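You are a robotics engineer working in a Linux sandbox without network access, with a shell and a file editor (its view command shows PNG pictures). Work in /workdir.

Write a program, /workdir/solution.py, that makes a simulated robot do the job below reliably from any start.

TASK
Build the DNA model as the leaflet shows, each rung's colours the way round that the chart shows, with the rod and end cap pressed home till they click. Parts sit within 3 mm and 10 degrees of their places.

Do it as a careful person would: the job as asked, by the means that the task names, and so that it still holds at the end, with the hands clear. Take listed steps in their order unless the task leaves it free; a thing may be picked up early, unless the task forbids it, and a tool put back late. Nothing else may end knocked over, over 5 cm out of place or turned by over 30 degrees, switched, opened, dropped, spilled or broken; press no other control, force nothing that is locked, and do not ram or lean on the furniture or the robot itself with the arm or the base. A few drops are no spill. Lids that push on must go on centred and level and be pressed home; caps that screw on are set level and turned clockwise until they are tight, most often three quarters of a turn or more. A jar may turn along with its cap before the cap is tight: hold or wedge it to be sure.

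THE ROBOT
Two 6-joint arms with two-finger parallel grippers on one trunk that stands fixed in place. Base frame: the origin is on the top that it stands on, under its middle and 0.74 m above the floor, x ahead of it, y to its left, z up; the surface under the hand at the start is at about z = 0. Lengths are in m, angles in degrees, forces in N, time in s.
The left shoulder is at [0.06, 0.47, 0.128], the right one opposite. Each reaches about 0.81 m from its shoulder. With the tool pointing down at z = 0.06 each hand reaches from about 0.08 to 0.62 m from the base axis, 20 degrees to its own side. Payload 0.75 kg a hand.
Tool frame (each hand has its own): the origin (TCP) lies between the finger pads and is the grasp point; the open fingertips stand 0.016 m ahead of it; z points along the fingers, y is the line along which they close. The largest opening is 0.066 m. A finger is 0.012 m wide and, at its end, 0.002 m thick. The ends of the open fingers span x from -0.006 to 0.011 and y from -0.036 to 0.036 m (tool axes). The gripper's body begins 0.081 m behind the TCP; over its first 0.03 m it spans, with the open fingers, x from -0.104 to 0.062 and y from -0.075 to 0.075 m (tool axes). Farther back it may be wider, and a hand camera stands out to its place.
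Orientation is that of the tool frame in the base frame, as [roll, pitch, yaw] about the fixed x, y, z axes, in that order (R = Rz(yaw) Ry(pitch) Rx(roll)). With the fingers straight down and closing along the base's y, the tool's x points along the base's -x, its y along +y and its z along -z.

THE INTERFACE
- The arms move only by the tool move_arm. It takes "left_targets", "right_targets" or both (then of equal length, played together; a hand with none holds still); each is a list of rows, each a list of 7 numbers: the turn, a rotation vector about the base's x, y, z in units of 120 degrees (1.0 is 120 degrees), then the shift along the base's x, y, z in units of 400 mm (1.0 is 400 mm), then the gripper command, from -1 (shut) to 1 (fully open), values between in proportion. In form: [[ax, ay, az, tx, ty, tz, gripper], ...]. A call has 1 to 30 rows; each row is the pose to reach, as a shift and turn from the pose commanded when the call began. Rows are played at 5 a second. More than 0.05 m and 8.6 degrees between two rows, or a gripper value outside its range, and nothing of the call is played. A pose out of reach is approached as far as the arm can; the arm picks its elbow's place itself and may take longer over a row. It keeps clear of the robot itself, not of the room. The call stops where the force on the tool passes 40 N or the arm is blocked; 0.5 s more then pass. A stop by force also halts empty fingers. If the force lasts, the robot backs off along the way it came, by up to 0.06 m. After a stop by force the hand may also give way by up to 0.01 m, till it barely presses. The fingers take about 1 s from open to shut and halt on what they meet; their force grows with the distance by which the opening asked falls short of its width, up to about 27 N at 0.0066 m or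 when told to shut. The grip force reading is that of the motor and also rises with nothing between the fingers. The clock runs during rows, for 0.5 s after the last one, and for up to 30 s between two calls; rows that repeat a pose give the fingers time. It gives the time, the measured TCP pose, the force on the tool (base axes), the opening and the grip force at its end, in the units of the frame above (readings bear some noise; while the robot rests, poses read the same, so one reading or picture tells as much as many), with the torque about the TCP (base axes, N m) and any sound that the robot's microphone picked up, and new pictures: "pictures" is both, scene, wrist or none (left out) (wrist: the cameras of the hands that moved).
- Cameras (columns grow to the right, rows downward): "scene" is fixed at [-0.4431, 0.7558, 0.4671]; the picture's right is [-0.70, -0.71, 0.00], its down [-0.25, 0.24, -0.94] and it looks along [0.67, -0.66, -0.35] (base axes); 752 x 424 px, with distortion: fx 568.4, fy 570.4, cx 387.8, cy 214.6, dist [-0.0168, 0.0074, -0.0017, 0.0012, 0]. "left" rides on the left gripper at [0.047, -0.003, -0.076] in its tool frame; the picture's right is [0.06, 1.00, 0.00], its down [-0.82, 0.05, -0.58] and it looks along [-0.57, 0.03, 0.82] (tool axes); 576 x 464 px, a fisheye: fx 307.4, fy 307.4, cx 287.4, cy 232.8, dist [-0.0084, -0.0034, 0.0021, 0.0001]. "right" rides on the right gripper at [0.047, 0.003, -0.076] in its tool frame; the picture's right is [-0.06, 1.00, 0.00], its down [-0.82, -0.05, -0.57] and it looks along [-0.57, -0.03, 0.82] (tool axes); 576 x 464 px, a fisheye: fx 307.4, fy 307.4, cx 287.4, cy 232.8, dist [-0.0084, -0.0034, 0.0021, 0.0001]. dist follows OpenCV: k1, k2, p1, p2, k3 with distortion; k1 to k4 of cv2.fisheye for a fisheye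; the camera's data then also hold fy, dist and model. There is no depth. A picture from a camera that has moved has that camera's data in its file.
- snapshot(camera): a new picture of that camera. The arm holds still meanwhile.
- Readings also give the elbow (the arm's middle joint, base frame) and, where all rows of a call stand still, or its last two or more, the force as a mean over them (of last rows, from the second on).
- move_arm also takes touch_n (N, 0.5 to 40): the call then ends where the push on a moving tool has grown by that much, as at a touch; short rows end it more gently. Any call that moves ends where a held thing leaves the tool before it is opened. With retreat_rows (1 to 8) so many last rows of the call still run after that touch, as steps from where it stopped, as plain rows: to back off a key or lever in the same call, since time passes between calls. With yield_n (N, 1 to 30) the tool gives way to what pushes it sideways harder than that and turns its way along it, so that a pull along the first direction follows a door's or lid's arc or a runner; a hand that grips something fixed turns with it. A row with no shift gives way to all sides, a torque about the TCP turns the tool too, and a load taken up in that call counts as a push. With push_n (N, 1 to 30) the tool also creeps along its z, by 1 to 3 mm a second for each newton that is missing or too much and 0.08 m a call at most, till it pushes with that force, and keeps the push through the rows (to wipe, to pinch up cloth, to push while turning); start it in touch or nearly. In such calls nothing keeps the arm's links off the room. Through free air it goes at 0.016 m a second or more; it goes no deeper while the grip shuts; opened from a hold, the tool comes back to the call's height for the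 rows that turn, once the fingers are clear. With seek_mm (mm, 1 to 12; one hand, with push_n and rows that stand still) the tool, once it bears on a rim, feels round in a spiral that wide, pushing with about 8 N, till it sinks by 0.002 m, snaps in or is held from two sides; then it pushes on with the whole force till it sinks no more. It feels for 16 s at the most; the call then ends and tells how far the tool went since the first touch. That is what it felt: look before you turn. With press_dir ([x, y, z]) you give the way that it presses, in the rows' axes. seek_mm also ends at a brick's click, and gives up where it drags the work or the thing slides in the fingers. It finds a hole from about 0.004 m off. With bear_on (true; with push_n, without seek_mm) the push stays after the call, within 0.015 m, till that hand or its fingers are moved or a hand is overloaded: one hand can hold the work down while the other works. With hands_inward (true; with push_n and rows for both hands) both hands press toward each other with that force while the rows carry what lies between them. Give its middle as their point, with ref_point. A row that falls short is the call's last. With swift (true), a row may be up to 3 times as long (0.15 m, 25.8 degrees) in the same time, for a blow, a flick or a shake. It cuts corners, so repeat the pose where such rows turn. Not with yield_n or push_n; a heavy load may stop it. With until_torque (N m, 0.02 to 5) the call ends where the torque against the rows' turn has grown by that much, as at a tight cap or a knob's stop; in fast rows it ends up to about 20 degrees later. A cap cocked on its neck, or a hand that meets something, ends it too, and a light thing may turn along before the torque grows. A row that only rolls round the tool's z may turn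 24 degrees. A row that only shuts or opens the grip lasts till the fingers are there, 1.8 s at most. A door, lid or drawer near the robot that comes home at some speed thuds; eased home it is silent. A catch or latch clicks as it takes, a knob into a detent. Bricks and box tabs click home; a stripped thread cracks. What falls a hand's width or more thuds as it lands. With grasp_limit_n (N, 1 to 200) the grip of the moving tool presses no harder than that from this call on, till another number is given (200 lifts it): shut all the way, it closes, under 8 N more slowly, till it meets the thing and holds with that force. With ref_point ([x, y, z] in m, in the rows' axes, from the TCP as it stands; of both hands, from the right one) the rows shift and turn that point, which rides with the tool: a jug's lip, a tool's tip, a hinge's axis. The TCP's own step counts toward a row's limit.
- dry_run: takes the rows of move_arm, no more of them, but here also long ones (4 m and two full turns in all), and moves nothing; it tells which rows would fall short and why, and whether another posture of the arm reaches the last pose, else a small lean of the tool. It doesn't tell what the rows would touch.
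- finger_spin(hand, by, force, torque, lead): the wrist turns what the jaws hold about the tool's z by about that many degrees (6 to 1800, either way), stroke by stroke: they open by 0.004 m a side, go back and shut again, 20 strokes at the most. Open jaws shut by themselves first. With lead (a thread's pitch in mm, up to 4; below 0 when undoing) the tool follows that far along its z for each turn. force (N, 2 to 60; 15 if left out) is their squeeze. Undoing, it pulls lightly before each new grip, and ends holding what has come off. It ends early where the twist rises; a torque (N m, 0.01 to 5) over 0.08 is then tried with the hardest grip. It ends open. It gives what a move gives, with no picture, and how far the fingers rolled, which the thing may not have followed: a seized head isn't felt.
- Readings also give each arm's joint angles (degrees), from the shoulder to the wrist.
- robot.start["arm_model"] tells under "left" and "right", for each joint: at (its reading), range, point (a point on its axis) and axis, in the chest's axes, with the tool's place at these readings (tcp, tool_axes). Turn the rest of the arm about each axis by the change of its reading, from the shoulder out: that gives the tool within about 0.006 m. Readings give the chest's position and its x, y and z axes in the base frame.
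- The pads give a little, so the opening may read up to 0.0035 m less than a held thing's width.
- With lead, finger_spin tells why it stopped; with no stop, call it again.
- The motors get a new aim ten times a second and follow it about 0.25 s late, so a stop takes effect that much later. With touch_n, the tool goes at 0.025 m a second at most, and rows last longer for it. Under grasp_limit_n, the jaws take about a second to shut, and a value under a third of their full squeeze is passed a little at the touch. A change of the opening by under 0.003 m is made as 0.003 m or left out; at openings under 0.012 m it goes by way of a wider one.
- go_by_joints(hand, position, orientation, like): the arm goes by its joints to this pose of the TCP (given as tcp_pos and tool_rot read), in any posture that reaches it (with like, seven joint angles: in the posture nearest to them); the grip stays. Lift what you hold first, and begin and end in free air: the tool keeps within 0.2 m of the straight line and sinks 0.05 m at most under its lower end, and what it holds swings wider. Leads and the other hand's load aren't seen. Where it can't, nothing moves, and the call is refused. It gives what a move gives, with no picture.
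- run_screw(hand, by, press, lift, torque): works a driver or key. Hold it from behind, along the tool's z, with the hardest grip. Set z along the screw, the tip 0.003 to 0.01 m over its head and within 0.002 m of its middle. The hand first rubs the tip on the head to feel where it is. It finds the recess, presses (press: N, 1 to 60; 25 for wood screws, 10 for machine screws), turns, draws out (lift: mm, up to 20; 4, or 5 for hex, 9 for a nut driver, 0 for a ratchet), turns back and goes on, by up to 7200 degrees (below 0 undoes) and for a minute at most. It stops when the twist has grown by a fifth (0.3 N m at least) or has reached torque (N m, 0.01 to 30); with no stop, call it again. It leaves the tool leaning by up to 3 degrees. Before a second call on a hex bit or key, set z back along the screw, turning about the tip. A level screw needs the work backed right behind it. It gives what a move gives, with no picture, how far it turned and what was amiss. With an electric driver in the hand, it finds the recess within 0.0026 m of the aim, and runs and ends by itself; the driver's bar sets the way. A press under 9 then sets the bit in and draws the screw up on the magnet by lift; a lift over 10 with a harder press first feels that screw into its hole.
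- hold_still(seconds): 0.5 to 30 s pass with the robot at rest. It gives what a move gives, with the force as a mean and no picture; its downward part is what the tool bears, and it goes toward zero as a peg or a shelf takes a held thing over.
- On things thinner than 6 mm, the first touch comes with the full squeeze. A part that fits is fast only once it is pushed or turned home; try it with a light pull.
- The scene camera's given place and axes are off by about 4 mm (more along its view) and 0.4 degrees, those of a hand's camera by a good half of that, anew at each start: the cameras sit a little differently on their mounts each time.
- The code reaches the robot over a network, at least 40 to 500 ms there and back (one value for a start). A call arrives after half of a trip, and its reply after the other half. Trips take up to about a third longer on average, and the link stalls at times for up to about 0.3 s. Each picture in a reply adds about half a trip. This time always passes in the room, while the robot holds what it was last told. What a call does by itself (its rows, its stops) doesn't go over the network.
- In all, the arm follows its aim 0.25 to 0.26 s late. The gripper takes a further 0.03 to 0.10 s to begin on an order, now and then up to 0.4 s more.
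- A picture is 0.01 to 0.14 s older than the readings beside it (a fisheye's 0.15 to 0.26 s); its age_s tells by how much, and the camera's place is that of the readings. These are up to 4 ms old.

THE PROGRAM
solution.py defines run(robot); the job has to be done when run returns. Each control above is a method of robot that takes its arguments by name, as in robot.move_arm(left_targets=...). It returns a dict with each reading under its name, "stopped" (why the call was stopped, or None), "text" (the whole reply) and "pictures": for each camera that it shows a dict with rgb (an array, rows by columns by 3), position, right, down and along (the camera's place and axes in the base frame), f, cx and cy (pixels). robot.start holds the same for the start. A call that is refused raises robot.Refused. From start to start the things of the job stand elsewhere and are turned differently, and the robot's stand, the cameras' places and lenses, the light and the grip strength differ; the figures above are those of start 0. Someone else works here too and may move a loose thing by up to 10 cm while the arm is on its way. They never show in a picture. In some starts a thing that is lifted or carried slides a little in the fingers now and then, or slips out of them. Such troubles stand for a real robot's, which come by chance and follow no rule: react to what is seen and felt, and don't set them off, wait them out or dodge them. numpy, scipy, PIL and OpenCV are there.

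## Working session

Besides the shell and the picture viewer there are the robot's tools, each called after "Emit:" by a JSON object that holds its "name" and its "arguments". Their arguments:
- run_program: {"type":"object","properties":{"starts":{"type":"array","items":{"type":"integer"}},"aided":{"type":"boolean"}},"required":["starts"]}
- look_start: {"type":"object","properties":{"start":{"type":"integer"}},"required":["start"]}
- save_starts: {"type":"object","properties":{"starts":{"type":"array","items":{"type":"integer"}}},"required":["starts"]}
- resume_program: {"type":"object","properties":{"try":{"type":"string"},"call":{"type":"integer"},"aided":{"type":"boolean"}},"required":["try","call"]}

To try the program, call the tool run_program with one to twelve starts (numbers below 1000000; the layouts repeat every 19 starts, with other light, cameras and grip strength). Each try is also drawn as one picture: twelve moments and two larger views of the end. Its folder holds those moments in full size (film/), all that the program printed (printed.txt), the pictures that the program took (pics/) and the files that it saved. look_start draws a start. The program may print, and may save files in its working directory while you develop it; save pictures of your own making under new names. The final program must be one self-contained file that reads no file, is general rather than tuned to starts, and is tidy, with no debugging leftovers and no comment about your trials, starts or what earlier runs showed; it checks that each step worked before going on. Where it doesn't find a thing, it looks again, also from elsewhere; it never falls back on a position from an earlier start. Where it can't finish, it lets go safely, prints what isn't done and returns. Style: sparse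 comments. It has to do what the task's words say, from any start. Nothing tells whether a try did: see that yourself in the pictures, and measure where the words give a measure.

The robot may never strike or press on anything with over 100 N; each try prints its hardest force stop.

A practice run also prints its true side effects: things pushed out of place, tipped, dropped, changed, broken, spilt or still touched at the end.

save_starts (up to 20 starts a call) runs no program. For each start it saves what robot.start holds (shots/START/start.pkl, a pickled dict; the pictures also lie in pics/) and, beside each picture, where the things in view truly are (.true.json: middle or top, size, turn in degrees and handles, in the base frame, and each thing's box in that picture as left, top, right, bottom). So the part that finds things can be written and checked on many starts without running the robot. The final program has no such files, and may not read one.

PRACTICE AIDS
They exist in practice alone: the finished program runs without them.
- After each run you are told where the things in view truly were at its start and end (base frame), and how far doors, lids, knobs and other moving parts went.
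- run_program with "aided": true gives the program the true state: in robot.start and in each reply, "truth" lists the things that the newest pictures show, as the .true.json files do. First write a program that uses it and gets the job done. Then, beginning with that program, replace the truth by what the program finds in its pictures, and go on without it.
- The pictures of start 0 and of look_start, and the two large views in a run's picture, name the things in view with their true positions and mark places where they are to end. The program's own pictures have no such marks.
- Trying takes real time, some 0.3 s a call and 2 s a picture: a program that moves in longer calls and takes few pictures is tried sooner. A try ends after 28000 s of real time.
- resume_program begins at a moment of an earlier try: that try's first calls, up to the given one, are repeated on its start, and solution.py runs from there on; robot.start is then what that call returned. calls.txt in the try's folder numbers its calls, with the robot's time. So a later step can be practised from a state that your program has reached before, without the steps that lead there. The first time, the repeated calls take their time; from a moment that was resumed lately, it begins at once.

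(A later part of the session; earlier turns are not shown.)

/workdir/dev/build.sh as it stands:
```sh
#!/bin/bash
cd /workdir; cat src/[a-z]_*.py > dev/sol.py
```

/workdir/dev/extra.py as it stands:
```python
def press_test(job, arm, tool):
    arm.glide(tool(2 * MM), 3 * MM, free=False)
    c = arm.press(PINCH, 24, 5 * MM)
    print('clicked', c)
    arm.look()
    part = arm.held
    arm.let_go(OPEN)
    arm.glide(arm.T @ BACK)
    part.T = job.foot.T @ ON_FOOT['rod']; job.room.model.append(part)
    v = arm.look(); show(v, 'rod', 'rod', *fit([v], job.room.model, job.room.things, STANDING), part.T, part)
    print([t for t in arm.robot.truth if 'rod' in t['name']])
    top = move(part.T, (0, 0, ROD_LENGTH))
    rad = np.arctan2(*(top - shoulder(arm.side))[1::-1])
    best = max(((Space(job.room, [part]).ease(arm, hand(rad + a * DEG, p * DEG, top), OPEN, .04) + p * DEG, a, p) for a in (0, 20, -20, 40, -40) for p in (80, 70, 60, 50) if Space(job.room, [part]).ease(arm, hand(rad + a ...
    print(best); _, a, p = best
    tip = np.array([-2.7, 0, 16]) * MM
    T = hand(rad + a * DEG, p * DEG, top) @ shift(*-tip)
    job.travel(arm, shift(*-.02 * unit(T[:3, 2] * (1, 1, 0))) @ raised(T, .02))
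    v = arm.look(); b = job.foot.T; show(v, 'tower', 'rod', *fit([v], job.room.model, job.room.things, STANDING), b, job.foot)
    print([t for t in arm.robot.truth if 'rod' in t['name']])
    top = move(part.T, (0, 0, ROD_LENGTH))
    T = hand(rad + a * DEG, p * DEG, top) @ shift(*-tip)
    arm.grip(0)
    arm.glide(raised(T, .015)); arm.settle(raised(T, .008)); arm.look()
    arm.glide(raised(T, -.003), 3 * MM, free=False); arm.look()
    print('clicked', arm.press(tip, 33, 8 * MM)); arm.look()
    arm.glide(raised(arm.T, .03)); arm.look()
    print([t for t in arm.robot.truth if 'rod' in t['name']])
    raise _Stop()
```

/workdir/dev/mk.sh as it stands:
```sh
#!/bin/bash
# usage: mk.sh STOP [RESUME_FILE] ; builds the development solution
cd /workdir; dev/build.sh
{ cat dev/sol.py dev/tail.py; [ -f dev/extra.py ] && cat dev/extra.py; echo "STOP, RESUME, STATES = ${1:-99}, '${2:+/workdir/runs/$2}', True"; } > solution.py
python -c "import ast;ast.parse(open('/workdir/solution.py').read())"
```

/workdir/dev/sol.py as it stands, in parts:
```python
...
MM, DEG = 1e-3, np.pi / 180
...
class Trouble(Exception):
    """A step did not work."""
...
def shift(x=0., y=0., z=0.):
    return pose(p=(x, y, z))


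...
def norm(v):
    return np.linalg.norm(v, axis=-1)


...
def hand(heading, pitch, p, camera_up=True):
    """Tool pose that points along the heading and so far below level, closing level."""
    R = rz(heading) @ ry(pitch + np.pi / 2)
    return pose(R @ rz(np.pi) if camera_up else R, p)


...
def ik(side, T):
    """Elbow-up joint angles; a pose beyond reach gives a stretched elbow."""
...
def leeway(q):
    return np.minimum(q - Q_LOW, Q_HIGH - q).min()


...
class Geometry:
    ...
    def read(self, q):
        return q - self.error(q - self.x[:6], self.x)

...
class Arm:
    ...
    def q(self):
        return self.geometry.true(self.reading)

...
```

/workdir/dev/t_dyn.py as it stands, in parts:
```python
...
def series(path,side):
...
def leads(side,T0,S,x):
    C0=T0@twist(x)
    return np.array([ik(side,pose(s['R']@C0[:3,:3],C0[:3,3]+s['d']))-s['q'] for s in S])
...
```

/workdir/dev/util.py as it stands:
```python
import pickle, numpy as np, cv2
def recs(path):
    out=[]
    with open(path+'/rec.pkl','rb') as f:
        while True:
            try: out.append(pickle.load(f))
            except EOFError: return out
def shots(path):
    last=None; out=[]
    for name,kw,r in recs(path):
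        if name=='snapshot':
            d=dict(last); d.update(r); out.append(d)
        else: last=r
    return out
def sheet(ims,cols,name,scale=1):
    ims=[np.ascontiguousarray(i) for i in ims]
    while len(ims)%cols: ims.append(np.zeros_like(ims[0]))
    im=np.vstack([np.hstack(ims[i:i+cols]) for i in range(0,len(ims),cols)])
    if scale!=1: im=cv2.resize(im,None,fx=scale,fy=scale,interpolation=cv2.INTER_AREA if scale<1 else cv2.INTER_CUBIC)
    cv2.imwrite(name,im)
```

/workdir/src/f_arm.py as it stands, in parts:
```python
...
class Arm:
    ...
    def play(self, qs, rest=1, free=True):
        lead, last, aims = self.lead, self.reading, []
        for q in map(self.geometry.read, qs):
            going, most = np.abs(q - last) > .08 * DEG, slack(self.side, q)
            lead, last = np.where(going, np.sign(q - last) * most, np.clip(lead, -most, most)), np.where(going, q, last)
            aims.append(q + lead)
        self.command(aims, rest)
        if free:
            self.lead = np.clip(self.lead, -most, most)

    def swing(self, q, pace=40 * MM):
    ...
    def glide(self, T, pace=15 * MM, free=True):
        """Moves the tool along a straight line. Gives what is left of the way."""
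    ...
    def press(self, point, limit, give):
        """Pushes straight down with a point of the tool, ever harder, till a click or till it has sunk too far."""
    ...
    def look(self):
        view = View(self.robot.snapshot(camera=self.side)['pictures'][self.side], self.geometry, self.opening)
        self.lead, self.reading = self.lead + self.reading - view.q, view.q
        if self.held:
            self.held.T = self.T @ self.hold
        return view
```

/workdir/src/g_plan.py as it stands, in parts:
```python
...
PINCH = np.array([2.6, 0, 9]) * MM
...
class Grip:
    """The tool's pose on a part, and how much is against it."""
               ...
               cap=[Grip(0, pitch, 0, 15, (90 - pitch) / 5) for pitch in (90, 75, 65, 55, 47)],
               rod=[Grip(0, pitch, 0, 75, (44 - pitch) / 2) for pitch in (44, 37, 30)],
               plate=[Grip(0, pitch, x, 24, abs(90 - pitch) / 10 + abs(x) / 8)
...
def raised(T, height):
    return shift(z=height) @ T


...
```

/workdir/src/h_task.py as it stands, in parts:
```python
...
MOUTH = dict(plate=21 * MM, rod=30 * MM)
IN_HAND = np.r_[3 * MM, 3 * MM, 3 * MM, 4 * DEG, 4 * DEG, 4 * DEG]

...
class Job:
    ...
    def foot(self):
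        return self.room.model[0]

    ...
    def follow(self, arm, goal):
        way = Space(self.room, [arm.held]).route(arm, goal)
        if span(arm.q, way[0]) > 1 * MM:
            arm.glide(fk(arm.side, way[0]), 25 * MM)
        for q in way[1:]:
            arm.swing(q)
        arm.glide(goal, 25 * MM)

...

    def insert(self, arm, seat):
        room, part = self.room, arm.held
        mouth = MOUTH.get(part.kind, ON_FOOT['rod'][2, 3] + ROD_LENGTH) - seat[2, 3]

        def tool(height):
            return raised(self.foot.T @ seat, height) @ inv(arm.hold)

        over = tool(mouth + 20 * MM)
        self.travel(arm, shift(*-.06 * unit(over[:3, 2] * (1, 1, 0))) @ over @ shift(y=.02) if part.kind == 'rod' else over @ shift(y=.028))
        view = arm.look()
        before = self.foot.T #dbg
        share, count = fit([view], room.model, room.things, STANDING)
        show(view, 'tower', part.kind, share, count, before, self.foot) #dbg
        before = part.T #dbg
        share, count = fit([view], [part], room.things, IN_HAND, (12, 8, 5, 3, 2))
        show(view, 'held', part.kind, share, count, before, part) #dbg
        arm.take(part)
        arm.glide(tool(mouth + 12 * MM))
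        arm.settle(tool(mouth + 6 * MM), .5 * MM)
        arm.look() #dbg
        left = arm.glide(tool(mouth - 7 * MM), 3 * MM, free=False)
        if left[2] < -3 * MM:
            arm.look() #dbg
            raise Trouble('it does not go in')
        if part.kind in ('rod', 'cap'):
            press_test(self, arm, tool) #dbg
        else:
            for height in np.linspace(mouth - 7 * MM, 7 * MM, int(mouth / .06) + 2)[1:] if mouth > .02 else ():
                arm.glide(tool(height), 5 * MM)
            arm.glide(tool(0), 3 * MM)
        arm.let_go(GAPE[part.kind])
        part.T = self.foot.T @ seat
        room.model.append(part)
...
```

Emit:
{"name": "resume_program", "arguments": {"try": "008_start2", "call": 74, "aided": true}}

```text
start 2: the program ran to its end; ended at 158 s after 24 calls; force stops 0; side effects: dna rod is still touched; picture: runs/010_start2/film.png
truly, at the start (base frame, m): model foot middle [0.239, -0.009, 0.017], turned -96.0 degrees; black spacer middle [0.41, 0.391, 0.01], turned 177.0 degrees; red and green rung middle [0.214, -0.255, 0.012], turned 176.0 degrees; red and green rung middle [0.411, 0.303, 0.012], turned -8.0 degrees; yellow and blue rung middle [0.219, 0.194, 0.012], turned 179.0 degrees; yellow and blue rung middle [0.44, 0.084, 0.012], turned 177.0 degrees; yellow and blue rung middle [0.395, -0.309, 0.012], turned 12.0 degrees; red and green rung middle [0.234, 0.119, 0.012], turned -10.0 degrees; yellow and blue rung middle [0.428, 0.015, 0.012], turned -2.0 degrees; red and green rung middle [0.138, 0.313, 0.012], turned -64.0 degrees; red and green rung middle [0.431, 0.228, 0.012], turned -7.0 degrees; yellow and blue rung middle [0.227, -0.155, 0.012], turned 151.0 degrees;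 yellow and blue rung middle [0.398, -0.199, 0.012], turned -1.0 degrees; red and green rung middle [0.212, -0.38, 0.012], turned 142.0 degrees; name plate middle [0.351, -0.408, 0.043], turned -11.0 degrees; centre rod middle [0.423, -0.421, 0.13], turned -101.0 degrees
truly, at the end (base frame, m): model foot middle [0.239, -0.009, 0.017], turned -96.0 degrees; black spacer middle [0.41, 0.391, 0.01], turned 177.0 degrees; red and green rung middle [0.214, -0.255, 0.012], turned 176.0 degrees; red and green rung middle [0.411, 0.303, 0.012], turned -8.0 degrees; yellow and blue rung middle [0.219, 0.194, 0.012], turned 179.0 degrees; yellow and blue rung middle [0.44, 0.084, 0.012], turned 177.0 degrees; yellow and blue rung middle [0.395, -0.309, 0.012], turned 12.0 degrees; red and green rung middle [0.234, 0.119, 0.012], turned -10.0 degrees; yellow and blue rung middle [0.428, 0.015, 0.012], turned -2.0 degrees; red and green rung middle [0.138, 0.313, 0.012], turned -64.0 degrees; red and green rung middle [0.431, 0.228, 0.012], turned -7.0 degrees; yellow and blue rung middle [0.227, -0.155, 0.012], turned 151.0 degrees; yellow and blue rung middle [0.398, -0.199, 0.012], turned -1.0 degrees; red and green rung middle [0.212, -0.38, 0.012], turned 142.0 degrees; name plate middle [0.195, -0.004, 0.028], turned -96.0 degrees; centre rod middle [0.241, -0.005, 0.151], turned -21.0 degrees
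STEP 1 rod after call 74 t 128
  plan rod ends 15 merit 20
  move rod right (0, 44, 0, True) [ 0.427 -0.417  0.008] [ 0.243 -0.005  0.011] True
   glide right 2 [ 0.2 -0.8 -0.1] 0.56 [ 2.2  2.8 -0.9] [-0.27 -0.58  0.33 -0.13 -0.1   0.2 ]
   77 pick rod share 0.55 111 [ 0.6  1.5  0.  -0.  -0.   0.2]
   glide right 47 [-0.6  0.1  0.7] 0.91 [0.5 0.4 1.6] [-0.25  0.28  0.33 -0.08 -0.1   0.2 ]
   glide right 14 [-0.4  0.5  1.4] 0.2 [-0.1  0.9  1.2] [-0.21  0.32  0.31  0.1  -0.03  0.05]
   glide right 2 [0.7 0.8 1. ] 0.47 [ 3.3  2.2 -1.4] [-0.05 -0.57  0.22 -0.13  0.09 -0.2 ]
   glide right 1 [0.3 1.4 0.1] 0.25 [-0.8 -1.3 -1.7] [ 0.27 -0.49 -0.33 -0.13  0.1  -0.2 ]
   glide right 1 [-0.2  0.3 -0.7] 0.29 [-1.  -0.3  0.4] [ 0.25  0.6  -0.33  0.13  0.08 -0.2 ]
   glide right 1 [-0.2 -0.8  0.2] 0.43 [-1.8 -1.5  1.4] [ 0.06  0.48 -0.33  0.13  0.05 -0.2 ]
   opening 0.0085 [-2.  -0.3  0.3 -0.1 -0.1 -0.2]
   glide right 35 [ 0.7 -0.2  2.2] 0.16 [-0.1  0.1 -4.2] [-0.01 -0.58 -0.33  0.12  0.1  -0.2 ]
   glide right 30 [ 0.6 -0.8 -0. ] 0.36 [ 0.8 -0.3 -3.3] [-0.04 -0.42 -0.33 -0.13  0.1   0.01]
   glide right 29 [-0.9 -1.2 -1.1] 0.39 [-0.4  0.6  2.5] [-0.17  0.59  0.33  0.06 -0.    0.2 ]
   89 tower rod share 0.84 76 [ 1.4 -0.5 -0.3  0.  -0.  -0.1]
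   89 held rod share 0.62 16 [ 1.2 -0.7  0.4 -0.3 -0.6  0. ]
   glide right 61 [-0.6  0.5  1.3] 0.23 [-1.3 -3.3 -0.4] [-0.24  0.59 -0.33  0.13 -0.07 -0.2 ]
   glide right 5 [-0.3 -0.5 -0.4] 0.22 [ 0.  -0.8  1.3] [-0.15  0.66  0.33 -0.13 -0.1   0.2 ]
   glide right 1 [-0.2 -0.2  0.8] 0.12 [0.1 1.2 0.7] [0.27 0.55 0.28 0.07 0.01 0.07]
   glide right 1 [0.  0.8 0.5] 0.41 [ 0.9  5.1 -0.6] [ 0.23 -0.62 -0.06  0.13  0.1  -0.2 ]
   glide right 1 [0.5 1.9 1.2] 0.33 [-0.2 -3.5  0.3] [ 0.15  0.7  -0.33  0.09 -0.1  -0.2 ]
   glide right 2 [1.  0.1 1.3] 0.24 [-0.5 -5.6 -0.7] [ 0.07  0.61 -0.33 -0.13 -0.1  -0.19]
   glide right 12 [-0.8 -2.4 -6.6] 0.74 [-1.8 -0.9  7.7] [-0.28  1.12  0.81  0.07 -0.24  0.61]
Traceback (most recent call last):
  File "solution.py", line 1372, in run
    job.build()
    ~~~~~~~~~^^
  File "solution.py", line 1295, in build
    self.mount(kind, seat)
    ~~~~~~~~~~^^^^^^^^^^^^
  File "solution.py", line 1287, in mount
    return self.insert(arm, inv(self.foot.T) @ place)
           ~~~~~~~~~~~^^^^^^^^^^^^^^^^^^^^^^^^^^^^^^^
  File "solution.py", line 1262, in insert
    raise Trouble('it does not go in')
<run_path>.Trouble: it does not go in
```

```bash
cd /workdir; cat runs/010_start2/printed.txt | cut -c1-220
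```

```text
STEP 1 rod after call 74 t 128
  plan rod ends 15 merit 20
  move rod right (0, 44, 0, True) [ 0.427 -0.417  0.008] [ 0.243 -0.005  0.011] True
   glide right 2 [ 0.2 -0.8 -0.1] 0.56 [ 2.2  2.8 -0.9] [-0.27 -0.58  0.33 -0.13 -0.1   0.2 ]
   77 pick rod share 0.55 111 [ 0.6  1.5  0.  -0.  -0.   0.2]
   glide right 47 [-0.6  0.1  0.7] 0.91 [0.5 0.4 1.6] [-0.25  0.28  0.33 -0.08 -0.1   0.2 ]
   glide right 14 [-0.4  0.5  1.4] 0.2 [-0.1  0.9  1.2] [-0.21  0.32  0.31  0.1  -0.03  0.05]
   glide right 2 [0.7 0.8 1. ] 0.47 [ 3.3  2.2 -1.4] [-0.05 -0.57  0.22 -0.13  0.09 -0.2 ]
   glide right 1 [0.3 1.4 0.1] 0.25 [-0.8 -1.3 -1.7] [ 0.27 -0.49 -0.33 -0.13  0.1  -0.2 ]
   glide right 1 [-0.2  0.3 -0.7] 0.29 [-1.  -0.3  0.4] [ 0.25  0.6  -0.33  0.13  0.08 -0.2 ]
   glide right 1 [-0.2 -0.8  0.2] 0.43 [-1.8 -1.5  1.4] [ 0.06  0.48 -0.33  0.13  0.05 -0.2 ]
   opening 0.0085 [-2.  -0.3  0.3 -0.1 -0.1 -0.2]
   glide right 35 [ 0.7 -0.2  2.2] 0.16 [-0.1  0.1 -4.2] [-0.01 -0.58 -0.33  0.12  0.1  -0.2 ]
   glide right 30 [ 0.6 -0.8 -0. ] 0.36 [ 0.8 -0.3 -3.3] [-0.04 -0.42 -0.33 -0.13  0.1   0.01]
   glide right 29 [-0.9 -1.2 -1.1] 0.39 [-0.4  0.6  2.5] [-0.17  0.59  0.33  0.06 -0.    0.2 ]
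   89 tower rod share 0.84 76 [ 1.4 -0.5 -0.3  0.  -0.  -0.1]
   89 held rod share 0.62 16 [ 1.2 -0.7  0.4 -0.3 -0.6  0. ]
   glide right 61 [-0.6  0.5  1.3] 0.23 [-1.3 -3.3 -0.4] [-0.24  0.59 -0.33  0.13 -0.07 -0.2 ]
   glide right 5 [-0.3 -0.5 -0.4] 0.22 [ 0.  -0.8  1.3] [-0.15  0.66  0.33 -0.13 -0.1   0.2 ]
   glide right 1 [-0.2 -0.2  0.8] 0.12 [0.1 1.2 0.7] [0.27 0.55 0.28 0.07 0.01 0.07]
   glide right 1 [0.  0.8 0.5] 0.41 [ 0.9  5.1 -0.6] [ 0.23 -0.62 -0.06  0.13  0.1  -0.2 ]
   glide right 1 [0.5 1.9 1.2] 0.33 [-0.2 -3.5  0.3] [ 0.15  0.7  -0.33  0.09 -0.1  -0.2 ]
   glide right 2 [1.  0.1 1.3] 0.24 [-0.5 -5.6 -0.7] [ 0.07  0.61 -0.33 -0.13 -0.1  -0.19]
   glide right 12 [-0.8 -2.4 -6.6] 0.74 [-1.8 -0.9  7.7] [-0.28  1.12  0.81  0.07 -0.24  0.61]
Traceback (most recent call last):
  File "solution.py", line 1372, in run
    job.build()
    ~~~~~~~~~^^
  File "solution.py", line 1295, in build
    self.mount(kind, seat)
    ~~~~~~~~~~^^^^^^^^^^^^
  File "solution.py", line 1287, in mount
    return self.insert(arm, inv(self.foot.T) @ place)
           ~~~~~~~~~~~^^^^^^^^^^^^^^^^^^^^^^^^^^^^^^^
  File "solution.py", line 1262, in insert
    raise Trouble('it does not go in')
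<run_path>.Trouble: it does not go in
```

```bash
cd /workdir/dev; cat > t_dyn3.py <<'E'
from t_dyn import *
side='left'
T0,S=series('../runs/007_start2',side)
x=np.r_[1.6e-3,1.8e-3,-8.7e-3,0,0,0]
L=leads(side,T0,S,x); q=np.array([s['q'] for s in S]); C=L+q
R=recs('../runs/007_start2')
for i,s in enumerate(S):
    if len(s['rows'])==1: print(s['n'],'cmd',(C[i]-C[i-1])/DEG,'dq',(q[i]-q[i-1])/DEG,'q',(q[i]-q[-8])/DEG, np.array(R[s['n']][2]['left_joint angles'])[[0,1,3,4,5,6]])
E
python t_dyn3.py
```

```text
26 cmd [0.1  0.13 0.16 0.07 0.08 0.11] dq [-0.   -0.03 -0.02  0.01  0.07  0.1 ] q [ 0.02  0.4  -0.56 -0.31 -0.05 -0.63] [  75.2    2.5   83.1  -32.    68.7 -125.1]
27 cmd [0.1  0.13 0.16 0.07 0.08 0.11] dq [ 0.   -0.02 -0.02 -0.09 -0.08  0.2 ] q [ 0.03  0.39 -0.58 -0.4  -0.13 -0.42] [  75.2    2.5   83.1  -32.    68.6 -125.2]
28 cmd [0.1  0.13 0.16 0.07 0.08 0.11] dq [-0.    0.    0.01  0.32  0.07 -0.05] q [ 0.02  0.39 -0.57 -0.07 -0.06 -0.47] [  75.2    2.5   83.1  -32.3   68.6 -125.3]
29 cmd [0.1  0.13 0.16 0.07 0.08 0.11] dq [ 0.01 -0.    0.18  0.31  0.03  0.04] q [ 0.04  0.39 -0.39  0.24 -0.03 -0.44] [  75.2    2.5   83.3  -32.6   68.7 -125.3]
30 cmd [0.1  0.13 0.16 0.07 0.08 0.11] dq [-0.01  0.02  0.07  0.06  0.16 -0.08] q [ 0.02  0.4  -0.32  0.3   0.13 -0.51] [  75.2    2.5   83.3  -32.6   68.8 -125.3]
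31 cmd [0.1  0.13 0.16 0.07 0.08 0.11] dq [-0.01 -0.05  0.32 -0.01  0.03  0.02] q [ 0.02  0.35 -0.    0.29  0.16 -0.49] [  75.1    2.5   83.6  -32.6   68.8 -125.3]
32 cmd [0.1  0.13 0.16 0.07 0.08 0.11] dq [ 0.1   0.02  0.05 -0.02  0.39  0.52] q [0.12 0.37 0.05 0.26 0.55 0.02] [  75.1    2.5   83.7  -32.6   69.2 -125.7]
33 cmd [0.1  0.13 0.16 0.07 0.08 0.11] dq [ 0.07  0.04  0.36  0.02 -0.27 -0.  ] q [0.19 0.41 0.41 0.28 0.28 0.02] [  75.     2.5   84.1  -32.6   68.9 -125.7]
34 cmd [0.1  0.13 0.16 0.07 0.08 0.11] dq [ 0.2   0.18  0.01 -0.02  0.07  0.46] q [0.39 0.59 0.42 0.26 0.35 0.48] [  74.8    2.7   84.2  -32.6   69.  -126.2]
35 cmd [0.1  0.13 0.16 0.07 0.08 0.11] dq [ 0.    0.03  0.09  0.07  0.28 -0.  ] q [0.39 0.62 0.52 0.32 0.63 0.48] [  74.8    2.7   84.2  -32.7   69.3 -126.2]
36 cmd [-0.1  -0.13 -0.16 -0.07 -0.08 -0.11] dq [-0.    0.08 -0.02  0.01 -0.05 -0.03] q [0.39 0.7  0.5  0.34 0.58 0.44] [  74.8    2.8   84.2  -32.7   69.2 -126.2]
37 cmd [-0.1  -0.13 -0.16 -0.07 -0.08 -0.11] dq [ 0.02 -0.01  0.02 -0.01 -0.01  0.01] q [0.41 0.69 0.52 0.33 0.57 0.46] [  74.8    2.8   84.2  -32.7   69.2 -126.2]
38 cmd [-0.1  -0.13 -0.16 -0.07 -0.08 -0.11] dq [ 0.    0.03 -0.02 -0.04 -0.23  0.01] q [0.41 0.72 0.5  0.29 0.34 0.46] [  74.8    2.8   84.2  -32.7   69.  -126.1]
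39 cmd [-0.1  -0.13 -0.16 -0.07 -0.08 -0.11] dq [ 0.02 -0.01  0.01 -0.21 -0.08 -0.05] q [0.43 0.7  0.5  0.08 0.25 0.41] [  74.8    2.8   84.2  -32.5   68.9 -126.1]
40 cmd [-0.1  -0.13 -0.16 -0.07 -0.08 -0.11] dq [-0.04  0.   -0.02  0.13  0.03 -0.15] q [0.4  0.71 0.48 0.22 0.28 0.26] [  74.8    2.8   84.2  -32.5   68.9 -126. ]
41 cmd [-0.1  -0.13 -0.16 -0.07 -0.08 -0.11] dq [-0.07 -0.02 -0.09 -0.1   0.02 -0.26] q [ 0.33  0.68  0.39  0.12  0.31 -0.01] [  74.9    2.8   84.1  -32.5   68.9 -125.7]
42 cmd [-0.1  -0.13 -0.16 -0.07 -0.08 -0.11] dq [ 0.01  0.04 -0.28 -0.03 -0.11  0.05] q [0.34 0.72 0.11 0.09 0.19 0.04] [  74.9    2.8   83.9  -32.5   68.8 -125.7]
43 cmd [-0.1  -0.13 -0.16 -0.07 -0.08 -0.11] dq [-0.08 -0.05 -0.16 -0.01 -0.11 -0.1 ] q [ 0.26  0.67 -0.05  0.08  0.08 -0.06] [  74.9    2.7   83.6  -32.5   68.7 -125.7]
44 cmd [-0.1  -0.13 -0.16 -0.07 -0.08 -0.11] dq [-0.15 -0.08 -0.09  0.03 -0.11 -0.2 ] q [ 0.11  0.6  -0.14  0.1  -0.03 -0.26] [  75.1    2.7   83.6  -32.5   68.6 -125.4]
45 cmd [-0.1  -0.13 -0.16 -0.07 -0.08 -0.11] dq [-0.06 -0.23 -0.16 -0.05 -0.14 -0.06] q [ 0.05  0.36 -0.29  0.05 -0.18 -0.32] [  75.1    2.4   83.4  -32.4   68.5 -125.4]
46 cmd [-0.1  -0.13 -0.16 -0.07 -0.08 -0.11] dq [-0.01 -0.25 -0.13 -0.14 -0.45  0.08] q [ 0.04  0.12 -0.43 -0.09 -0.63 -0.24] [  75.2    2.2   83.3  -32.4   68.  -125.4]
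47 cmd [-0.1  -0.13 -0.16 -0.07 -0.08 -0.11] dq [-0.18 -0.03 -0.4  -0.1   0.35 -0.19] q [-0.14  0.09 -0.83 -0.18 -0.28 -0.42] [  75.3    2.2   82.8  -32.2   68.4 -125.3]
48 cmd [-0.1  -0.13 -0.16 -0.07 -0.08 -0.11] dq [-0.18 -0.01 -0.1  -0.09  0.    0.11] q [-0.31  0.08 -0.93 -0.28 -0.28 -0.32] [  75.5    2.2   82.8  -32.1   68.4 -125.3]
49 cmd [-0.1  -0.13 -0.16 -0.07 -0.08 -0.11] dq [-0.1  -0.17 -0.25 -0.04 -0.12 -0.36] q [-0.41 -0.1  -1.18 -0.32 -0.41 -0.68] [  75.6    2.    82.5  -32.1   68.3 -124.9]
50 cmd [-0.1  -0.13 -0.16 -0.07 -0.08 -0.11] dq [-0.02 -0.04 -0.07  0.08 -0.12 -0.06] q [-0.43 -0.14 -1.25 -0.24 -0.53 -0.73] [  75.7    1.9   82.4  -32.1   68.1 -124.9]
51 cmd [-0.1  -0.13 -0.16 -0.07 -0.08 -0.11] dq [-0.06 -0.04 -0.35 -0.58 -0.04 -0.1 ] q [-0.49 -0.18 -1.59 -0.83 -0.57 -0.83] [  75.7    1.9   82.1  -31.5   68.1 -124.9]
52 cmd [0.1  0.13 0.16 0.07 0.08 0.11] dq [ 0.01 -0.05 -0.04 -0.02  0.07  0.06] q [-0.47 -0.22 -1.63 -0.85 -0.5  -0.77] [  75.7    1.8   82.1  -31.6   68.1 -124.9]
53 cmd [0.1  0.13 0.16 0.07 0.08 0.11] dq [ 0.01 -0.03  0.    0.09 -0.01  0.07] q [-0.46 -0.25 -1.63 -0.76 -0.51 -0.71] [  75.7    1.8   82.1  -31.7   68.2 -124.9]
54 cmd [0.1  0.13 0.16 0.07 0.08 0.11] dq [-0.03  0.02  0.12  0.15 -0.12 -0.07] q [-0.5  -0.24 -1.51 -0.61 -0.63 -0.77] [  75.7    1.8   82.2  -31.8   68.  -124.9]
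55 cmd [0.1  0.13 0.16 0.07 0.08 0.11] dq [ 0.03 -0.05  0.29  0.22  0.03  0.04] q [-0.47 -0.29 -1.21 -0.39 -0.61 -0.73] [  75.7    1.8   82.5  -32.1   68.1 -124.9]
56 cmd [0.1  0.13 0.16 0.07 0.08 0.11] dq [-0.    0.    0.03 -0.02  0.12 -0.01] q [-0.47 -0.29 -1.18 -0.41 -0.49 -0.74] [  75.7    1.8   82.5  -32.    68.2 -124.9]
57 cmd [0.1  0.13 0.16 0.07 0.08 0.11] dq [ 0.04 -0.05  0.1  -0.04  0.08  0.24] q [-0.43 -0.33 -1.08 -0.45 -0.42 -0.5 ] [  75.7    1.8   82.5  -32.    68.4 -125.1]
58 cmd [0.1  0.13 0.16 0.07 0.08 0.11] dq [0.17 0.04 0.24 0.03 0.1  0.12] q [-0.26 -0.29 -0.85 -0.41 -0.32 -0.39] [  75.4    1.8   82.8  -32.    68.3 -125.3]
59 cmd [0.1  0.13 0.16 0.07 0.08 0.11] dq [ 0.04  0.    0.18 -0.03 -0.06  0.09] q [-0.23 -0.29 -0.66 -0.44 -0.38 -0.29] [  75.4    1.8   83.   -32.    68.3 -125.4]
60 cmd [0.1  0.13 0.16 0.07 0.08 0.11] dq [ 0.04  0.06  0.18  0.27  0.44 -0.04] q [-0.19 -0.23 -0.48 -0.17  0.06 -0.33] [  75.4    1.9   83.1  -32.2   68.8 -125.4]
61 cmd [0.1  0.13 0.16 0.07 0.08 0.11] dq [ 0.08  0.03  0.2   0.14 -0.24  0.05] q [-0.11 -0.21 -0.28 -0.03 -0.18 -0.28] [  75.3    1.9   83.4  -32.4   68.5 -125.4]
62 cmd [0.1  0.13 0.16 0.07 0.08 0.11] dq [ 0.1   0.04  0.34  0.05 -0.01  0.09] q [-0.   -0.17  0.06  0.03 -0.19 -0.19] [  75.2    2.    83.7  -32.4   68.5 -125.5]
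63 cmd [0.1  0.13 0.16 0.07 0.08 0.11] dq [ 0.    0.17 -0.06 -0.03  0.19  0.19] q [0. 0. 0. 0. 0. 0.] [  75.2    2.1   83.7  -32.4   68.6 -125.7]
64 cmd [0.1  0.13 0.16 0.07 0.08 0.11] dq [0.18 0.24 0.17 0.1  0.17 0.2 ] q [0.18 0.24 0.17 0.1  0.17 0.2 ] [  75.     2.3   83.9  -32.5   68.8 -125.9]
65 cmd [0.1  0.13 0.16 0.07 0.08 0.11] dq [ 0.07  0.11  0.36  0.1  -0.07  0.01] q [0.25 0.35 0.53 0.19 0.1  0.22] [  74.9    2.4   84.2  -32.5   68.7 -126. ]
66 cmd [0.1  0.13 0.16 0.07 0.08 0.11] dq [ 0.15  0.14 -0.09 -0.03  0.23  0.1 ] q [0.39 0.49 0.45 0.16 0.33 0.32] [  74.8    2.5   84.2  -32.5   69.  -126. ]
67 cmd [0.1  0.13 0.16 0.07 0.08 0.11] dq [ 0.11  0.06  0.13 -0.01  0.08  0.3 ] q [0.5  0.56 0.58 0.15 0.41 0.62] [  74.7    2.7   84.2  -32.5   69.1 -126.3]
```

```bash
cd /workdir; python - <<'E'
p='src/f_arm.py'; s=open(p).read()
s=s.replace('''        lead, last, aims = self.lead, self.reading, []
''','''        lead, last, aims, before = self.lead, self.reading, [], self.reading
''')
s=s.replace('''            self.lead = np.clip(self.lead, -most, most)
''','''            moved = (self.reading - before) * np.sign(lead) > .25 * DEG
            self.lead = np.clip(np.where(moved, .6 * lead + .4 * self.lead, self.lead), -most, most)
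''')
open(p,'w').write(s)
p='src/g_plan.py'; s=open(p).read()
s=s.replace("Grip(0, pitch, 0, 75, (44 - pitch) / 2) for pitch in (44, 37, 30)]","Grip(0, pitch, 0, z, (44 - pitch) / 2) for pitch, z in ((44, 50), (38, 65), (30, 90))]")
open(p,'w').write(s)
p='src/h_task.py'; s=open(p).read()
a=s.index("        arm.glide(tool(mouth + 12 * MM))"); b=s.index("        if part.kind in ('rod', 'cap'):")
s=s[:a]+'''        if part.kind == 'rod': side_look(self, arm, tool(mouth + 10 * MM)) #dbg
        self.enter(arm, tool(mouth), CATCH.get(part.kind, 2.2 * MM))
'''+s[b:]
s=s.replace('''    def insert(self, arm, seat):''','''    def enter(self, arm, mouth, catch):
        """Lowers a part into an opening. Each miss rules out a spot, and the next try aims at the likeliest one left."""
        spots = np.c_[np.mgrid[-6:6.1:.5, -6:6.1:.5].reshape(2, -1).T, np.zeros(625)] * MM
        odds, nearby = np.exp(-norm(spots) / MM), norm(spots[:, None] - spots) < catch
        for attempt in range(9):
            aim = shift(*spots[(nearby @ odds + odds).argmax()]) @ mouth
            for height in (11, 7, 3.5)[attempt > 0:]:
                arm.glide(raised(aim, height * MM))
            if arm.glide(raised(aim, -7 * MM), 2.5 * MM, free=False)[2] > -3.5 * MM:
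                return
            print('   miss', attempt) #dbg
            odds[norm((spots - (arm.T - mouth)[:3, 3])[:, :2]) < catch] *= .15
        raise Trouble('it does not go in')

    def insert(self, arm, seat):''')
s=s.replace("IN_HAND = ","CATCH = dict(plate=1.2 * MM, rod=1.2 * MM)\nIN_HAND = ")
open(p,'w').write(s)
p='dev/extra.py'; s=open(p).read()
s=s.replace("    c = arm.press(PINCH, 24, 5 * MM)\n","    job.arms[0].look()\n    c = arm.press(PINCH, 24, 5 * MM)\n    job.arms[0].look()\n")
s=s.replace("    print('clicked', arm.press(tip, 33, 8 * MM)); arm.look()","    print('clicked', arm.press(tip, 33, 8 * MM)); arm.look()")
s+='''
def side_look(job, arm, T):
    arm.glide(T)
    L = job.arms[0]; p = job.foot.p
    for h in (-60, -40, -20):
        G = hand(h * DEG, 55 * DEG, p + np.r_[-.075 * np.cos(h * DEG), -.075 * np.sin(h * DEG), .035], False)
        if leeway(ik('left', G)) > 0: break
    job.follow(L, G); L.look()
'''
open(p,'w').write(s)
E
dev/mk.sh 2 008_start2/ck01.pkl
```

```text
(no output)
```

Emit:
{"name": "resume_program", "arguments": {"try": "008_start2", "call": 74, "aided": true}}

```text
start 2: the program ran to its end; ended at 153 s after 14 calls; force stops 1, the hardest at 49 N; side effects: dna rod is still touched; picture: runs/011_start2/film.png
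truly, at the start (base frame, m): model foot middle [0.239, -0.009, 0.017], turned -96.0 degrees; black spacer middle [0.41, 0.391, 0.01], turned 177.0 degrees; red and green rung middle [0.214, -0.255, 0.012], turned 176.0 degrees; red and green rung middle [0.411, 0.303, 0.012], turned -8.0 degrees; yellow and blue rung middle [0.219, 0.194, 0.012], turned 179.0 degrees; yellow and blue rung middle [0.44, 0.084, 0.012], turned 177.0 degrees; yellow and blue rung middle [0.395, -0.309, 0.012], turned 12.0 degrees; red and green rung middle [0.234, 0.119, 0.012], turned -10.0 degrees; yellow and blue rung middle [0.428, 0.015, 0.012], turned -2.0 degrees; red and green rung middle [0.138, 0.313, 0.012], turned -64.0 degrees; red and green rung middle [0.431, 0.228, 0.012], turned -7.0 degrees; yellow and blue rung middle [0.227, -0.155, 0.012], turned 151.0 degrees; yellow and blue rung middle [0.398, -0.199, 0.012], turned -1.0 degrees; red and green rung middle [0.212, -0.38, 0.012], turned 142.0 degrees; name plate middle [0.351, -0.408, 0.043], turned -11.0 degrees; centre rod middle [0.423, -0.421, 0.13], turned -101.0 degrees
truly, at the end (base frame, m): model foot middle [0.239, -0.009, 0.017], turned -96.0 degrees; black spacer middle [0.41, 0.391, 0.01], turned 177.0 degrees; red and green rung middle [0.214, -0.255, 0.012], turned 176.0 degrees; red and green rung middle [0.411, 0.303, 0.012], turned -8.0 degrees; yellow and blue rung middle [0.219, 0.194, 0.012], turned 179.0 degrees; yellow and blue rung middle [0.44, 0.084, 0.012], turned 177.0 degrees; yellow and blue rung middle [0.395, -0.309, 0.012], turned 12.0 degrees; red and green rung middle [0.234, 0.119, 0.012], turned -10.0 degrees; yellow and blue rung middle [0.428, 0.015, 0.012], turned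 -2.0 degrees; red and green rung middle [0.138, 0.313, 0.012], turned -64.0 degrees; red and green rung middle [0.431, 0.228, 0.012], turned -7.0 degrees; yellow and blue rung middle [0.227, -0.155, 0.012], turned 151.0 degrees; yellow and blue rung middle [0.398, -0.199, 0.012], turned -1.0 degrees; red and green rung middle [0.212, -0.38, 0.012], turned 142.0 degrees; name plate middle [0.195, -0.004, 0.028], turned -96.0 degrees; centre rod middle [0.238, -0.014, 0.152], turned -18.0 degrees
 0.1 -0.6 -3.8] [-0.26 -0.44 -0.33  0.13  0.1  -0.2 ]
   glide right 1 [-1.4 -0.4 -0.5] 0.32 [-1.1  0.9 -2.7] [-0.15 -0.57 -0.2  -0.13  0.02  0.08]
   85 tower rod share 0.75 90 [ 0.9 -0.6 -0.3 -0.   0.  -0.1]
   85 held rod share 0.96 22 [ 1.5 -0.1  0.7  0.4 -1.3 -0. ]
   glide right 62 [-0.6  1.1  0.7] 0.25 [-1.3 -4.8 -0.2] [-0.21  0.68 -0.33  0.13  0.05 -0.2 ]
   REPLY 88 {'stops so far': '1, the hardest at 49 N', 'stopped in row 5 (left hand)': 'the force on the tool passed its limit at 49 N (the readings are from after the stop) (hand on the other arm); the commanded pose is now the measured one'}
time: 152.7
left_tcp_pos: [0.182, 0.0337, 0.1518]
left_tool_rot: [-176.0, 38.3, 142.2]
left_wrist_force: [-0.8, 2.2, -1.9]
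left_moment: [-0.02, -0.02, 0.01]
left_grip_width: 0.066
left_gripper_force: 0.1
left_joint angles: [84.6, 2.9, 0.0, 109.9, -36.7, 42.3, 67.6]
left_elbow: [0.067, 0.3962, 0.425]
right_tcp_pos: [0.2426, -0.0199, 0.0756]
right_tool_rot: [172.4, -43.9, 45.8]
right_wrist_force: [0.1, -1.5, -0.1]
right_moment: [-0.05, -0.04, 0.01]
right_grip_width: 0.009
right_gripper_force: 29.3
right_joint angles: [79.6, 15.6, 0.0, 111.9, -62.1, 33.9, -95.2]
right_elbow: [0.085, -0.3339, 0.4011]
left joints allow a turn about the tool's z of: [240.0, -100.0]
chest position: [-0.0, 0.0, 0.1279]
chest axes: [[1.0, 0.0, 0.0], [0.0, 1.0, 0.0], [0.0, 0.0, 1.0]]
stops so far: 1, the hardest at 49 N
stopped in row 5 (left hand): the force on the tool passed its limit at 49 N (the readings are from after the stop) (hand on the other arm); the commanded pose is now the measured one
       ~~~~~~~~~^^^^^^^^^^^^^^^^^^^^^^^^^^^^^^^^^^
  File "solution.py", line 1424, in side_look
    job.follow(L, G); L.look()
    ~~~~~~~~~~^^^^^^
  File "solution.py", line 1208, in follow
    arm.glide(goal, 25 * MM)
    ~~~~~~~~~^^^^^^^^^^^^^^^
  File "solution.py", line 896, in glide
    self.play([ik(self.side, between(start, T, (k + 1) / count)) for k in range(count)], free=free)
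    ~~~~~~~~~^^^^^^^^^^^^^^^^^^^^^^^^^^^^^^^^^^^^^^^^^^^^^^^^^^^^^^^^^^^^^^^^^^^^^^^^^^^^^^^^^^^^^^
  File "solution.py", line 883, in play
    self.command(aims, rest)
    ~~~~~~~~~~~~^^^^^^^^^^^^
  File "solution.py", line 875, in command
    raise Trouble(reply['stopped'] or 'a pose is out of reach')
<run_path>.Trouble: stopped in row 5 (left hand): the force on the tool passed its limit at 49 N (the readings are from after the stop) (hand on the other arm); the commanded pose is now the measured one
```

```bash
cd /workdir; python - <<'E'
p='dev/extra.py'; s=open(p).read()
s=s[:s.index('def side_look')]+'''def side_look(job, arm, T):
    arm.glide(T)
    L = job.arms[0]; p = job.foot.p; h = -85
    G = hand(h * DEG, 62 * DEG, p + np.r_[-.135 * np.cos(h * DEG), -.135 * np.sin(h * DEG), .05], False)
    job.follow(L, G); L.look()
'''
open(p,'w').write(s)
E
dev/mk.sh 2 008_start2/ck01.pkl
```

```text
(no output)
```

Emit:
{"name": "resume_program", "arguments": {"try": "008_start2", "call": 74, "aided": true}}

```text
start 2: the program ran to its end; ended at 236 s after 85 calls; force stops 0; side effects: none; picture: runs/012_start2/film.png
truly, at the start (base frame, m): model foot middle [0.239, -0.009, 0.017], turned -96.0 degrees; black spacer middle [0.41, 0.391, 0.01], turned 177.0 degrees; red and green rung middle [0.214, -0.255, 0.012], turned 176.0 degrees; red and green rung middle [0.411, 0.303, 0.012], turned -8.0 degrees; yellow and blue rung middle [0.219, 0.194, 0.012], turned 179.0 degrees; yellow and blue rung middle [0.44, 0.084, 0.012], turned 177.0 degrees; yellow and blue rung middle [0.395, -0.309, 0.012], turned 12.0 degrees; red and green rung middle [0.234, 0.119, 0.012], turned -10.0 degrees; yellow and blue rung middle [0.428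, 0.015, 0.012], turned -2.0 degrees; red and green rung middle [0.138, 0.313, 0.012], turned -64.0 degrees; red and green rung middle [0.431, 0.228, 0.012], turned -7.0 degrees; yellow and blue rung middle [0.227, -0.155, 0.012], turned 151.0 degrees; yellow and blue rung middle [0.398, -0.199, 0.012], turned -1.0 degrees; red and green rung middle [0.212, -0.38, 0.012], turned 142.0 degrees; name plate middle [0.351, -0.408, 0.043], turned -11.0 degrees; centre rod middle [0.423, -0.421, 0.13], turned -101.0 degrees
truly, at the end (base frame, m): model foot middle [0.239, -0.009, 0.017], turned -96.0 degrees; black spacer middle [0.41, 0.391, 0.01], turned 177.0 degrees; red and green rung middle [0.214, -0.255, 0.012], turned 176.0 degrees; red and green rung middle [0.411, 0.303, 0.012], turned -8.0 degrees; yellow and blue rung middle [0.219, 0.194, 0.012], turned 179.0 degrees; yellow and blue rung middle [0.44, 0.084, 0.012], turned 177.0 degrees; yellow and blue rung middle [0.395, -0.309, 0.012], turned 12.0 degrees; red and green rung middle [0.293, 0.144, 0.012], turned -8.0 degrees; yellow and blue rung middle [0.428, 0.015, 0.012], turned -2.0 degrees; red and green rung middle [0.138, 0.313, 0.012], turned -64.0 degrees; red and green rung middle [0.431, 0.228, 0.012], turned -7.0 degrees; yellow and blue rung middle [0.227, -0.155, 0.012], turned 151.0 degrees; yellow and blue rung middle [0.398, -0.199, 0.012], turned -1.0 degrees; red and green rung middle [0.212, -0.38, 0.012], turned 142.0 degrees; name plate middle [0.195, -0.004, 0.028], turned -96.0 degrees; centre rod middle [0.239, -0.009, 0.134], turned -17.0 degrees
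t 22 [-0.9 -0.5  1.5] 0.25 [-0.6 -1.1 -0.2] [ 0.27  0.63 -0.24 -0.09  0.05  0.18]
   glide right 6 [ 0.8  0.5 -1.6] 0.38 [3.2 6.8 3. ] [ 0.27 -0.63  0.26  0.04 -0.06 -0.2 ]
   glide right 2 [-0.1  0.7  0.8] 0.34 [-1.7 -5.  -2. ] [ 0.22  0.75 -0.33 -0.03  0.1  -0.11]
   glide right 1 [ 0.8 -0.1  1.4] 0.3 [-2.1 -3.4 -2.1] [ 0.14  0.72 -0.33  0.12  0.1   0.2 ]
   glide right 2 [ 0.7 -0.7 -0.2] 0.34 [-2.8 -7.  -4. ] [ 0.05  0.55 -0.21  0.08 -0.09  0.2 ]
   glide right 1 [ 0.9 -0.9 -0.6] 0.18 [3.7 6.3 2.2] [-0.27 -0.75  0.33  0.01 -0.1   0.08]
   glide right 12 [ 0.1  0.3 -3.8] 0.67 [3.  6.6 4.5] [-0.12 -0.44  0.46 -0.23 -0.05 -0.48]
   press 3 [ 0.5 -0.3 -0.4] [-0.   0.2 -0.2] [-0.4 -0.6  5.6] lead [ 0.12  1.08  0.52 -0.33  0.22 -0.06] tq [-0.   1.5  1.  -0.2  0.2  0. ] False
   press 6 [ 0.6 -0.1 -0.5] [ 0.1  0.2 -0.2] [-0.2  0.5 11.5] lead [ 0.23  1.4   0.84 -0.7   0.4  -0.1 ] tq [-0.   3.   2.1 -0.3  0.3  0. ] False
   press 9 [ 0.6 -0.3 -0.5] [ 0.   0.1 -0.2] [-0.3 -0.7 12.8] lead [ 0.29  1.77  1.07 -0.9   0.61 -0.19] tq [-0.   4.5  3.1 -0.5  0.5  0. ] False
   press 12 [ 0.6 -0.2 -0.5] [ 0.   0.1 -0.2] [ 0.8  1.9 16.6] lead [ 0.35  2.11  1.34 -1.11  0.79 -0.27] tq [-0.   5.9  4.1 -0.6  0.6  0. ] False
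   press 15 [ 0.6 -0.5 -0.6] [-0.2 -0.1 -0.1] [ 1.5  3.5 21.1] lead [ 0.34  2.45  1.62 -1.11  0.87 -0.33] tq [-0.   7.4  5.2 -0.8  0.8  0. ] False
   press 18 [ 0.6 -0.5 -0.6] [-0.1 -0.2 -0.1] [ 1.6  3.3 23.9] lead [ 0.32  2.84  1.87 -1.09  1.03 -0.43] tq [-0.   8.9  6.2 -0.9  0.9  0. ] False
   press 21 [ 0.6 -0.5 -0.5] [-0.2 -0.1 -0.1] [ 0.7  1.4 24.5] lead [ 0.34  3.16  2.22 -1.18  1.07 -0.5 ] tq [-0.  10.4  7.2 -1.1  1.1  0. ] False
   press 24 [ 0.7 -0.6  0.1] [-0.2 -0.1 -0.1] [ 0.7  0.1 27.7] lead [ 0.37  3.48  2.64 -1.24  1.05 -0.58] tq [-0.  11.9  8.3 -1.2  1.3  0. ] False
   press 27 [ 0.7 -0.6 -0. ] [-0.1 -0.2 -0. ] [ 1.6  4.3 33.9] lead [ 0.37  3.91  2.67 -1.25  1.36 -0.52] tq [-0.  13.4  9.3 -1.4  1.4  0. ] False
   press 30 [ 0.7 -0.6 -0. ] [-0.1 -0.2  0.2] [ 1.7  2.4 32.9] lead [ 0.4   4.25  3.   -1.32  1.42 -0.32] tq [-0.  14.8 10.3 -1.5  1.6  0. ] False
   press 33 [ 0.8 -0.7 -0. ] [-0.1 -0.2  0.2] [ 2.4  3.7 39. ] lead [ 0.44  4.61  3.26 -1.38  1.51 -0.16] tq [-0.  16.3 11.4 -1.7  1.7  0. ] False
clicked False
   glide right 30 [0.8 1.1 2.5] 0.43 [-3.8 -6.3 -4.3] [-0.08  0.75 -0.33  0.02  0.1   0.2 ]
[{'name': 'centre rod', 'centre': [0.239, -0.009, 0.134], 'size': [0.01, 0.01, 0.243], 'yaw': -17.0, 'tilt': 0, 'foot_top_z': [0.012, 0.255]}]
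```

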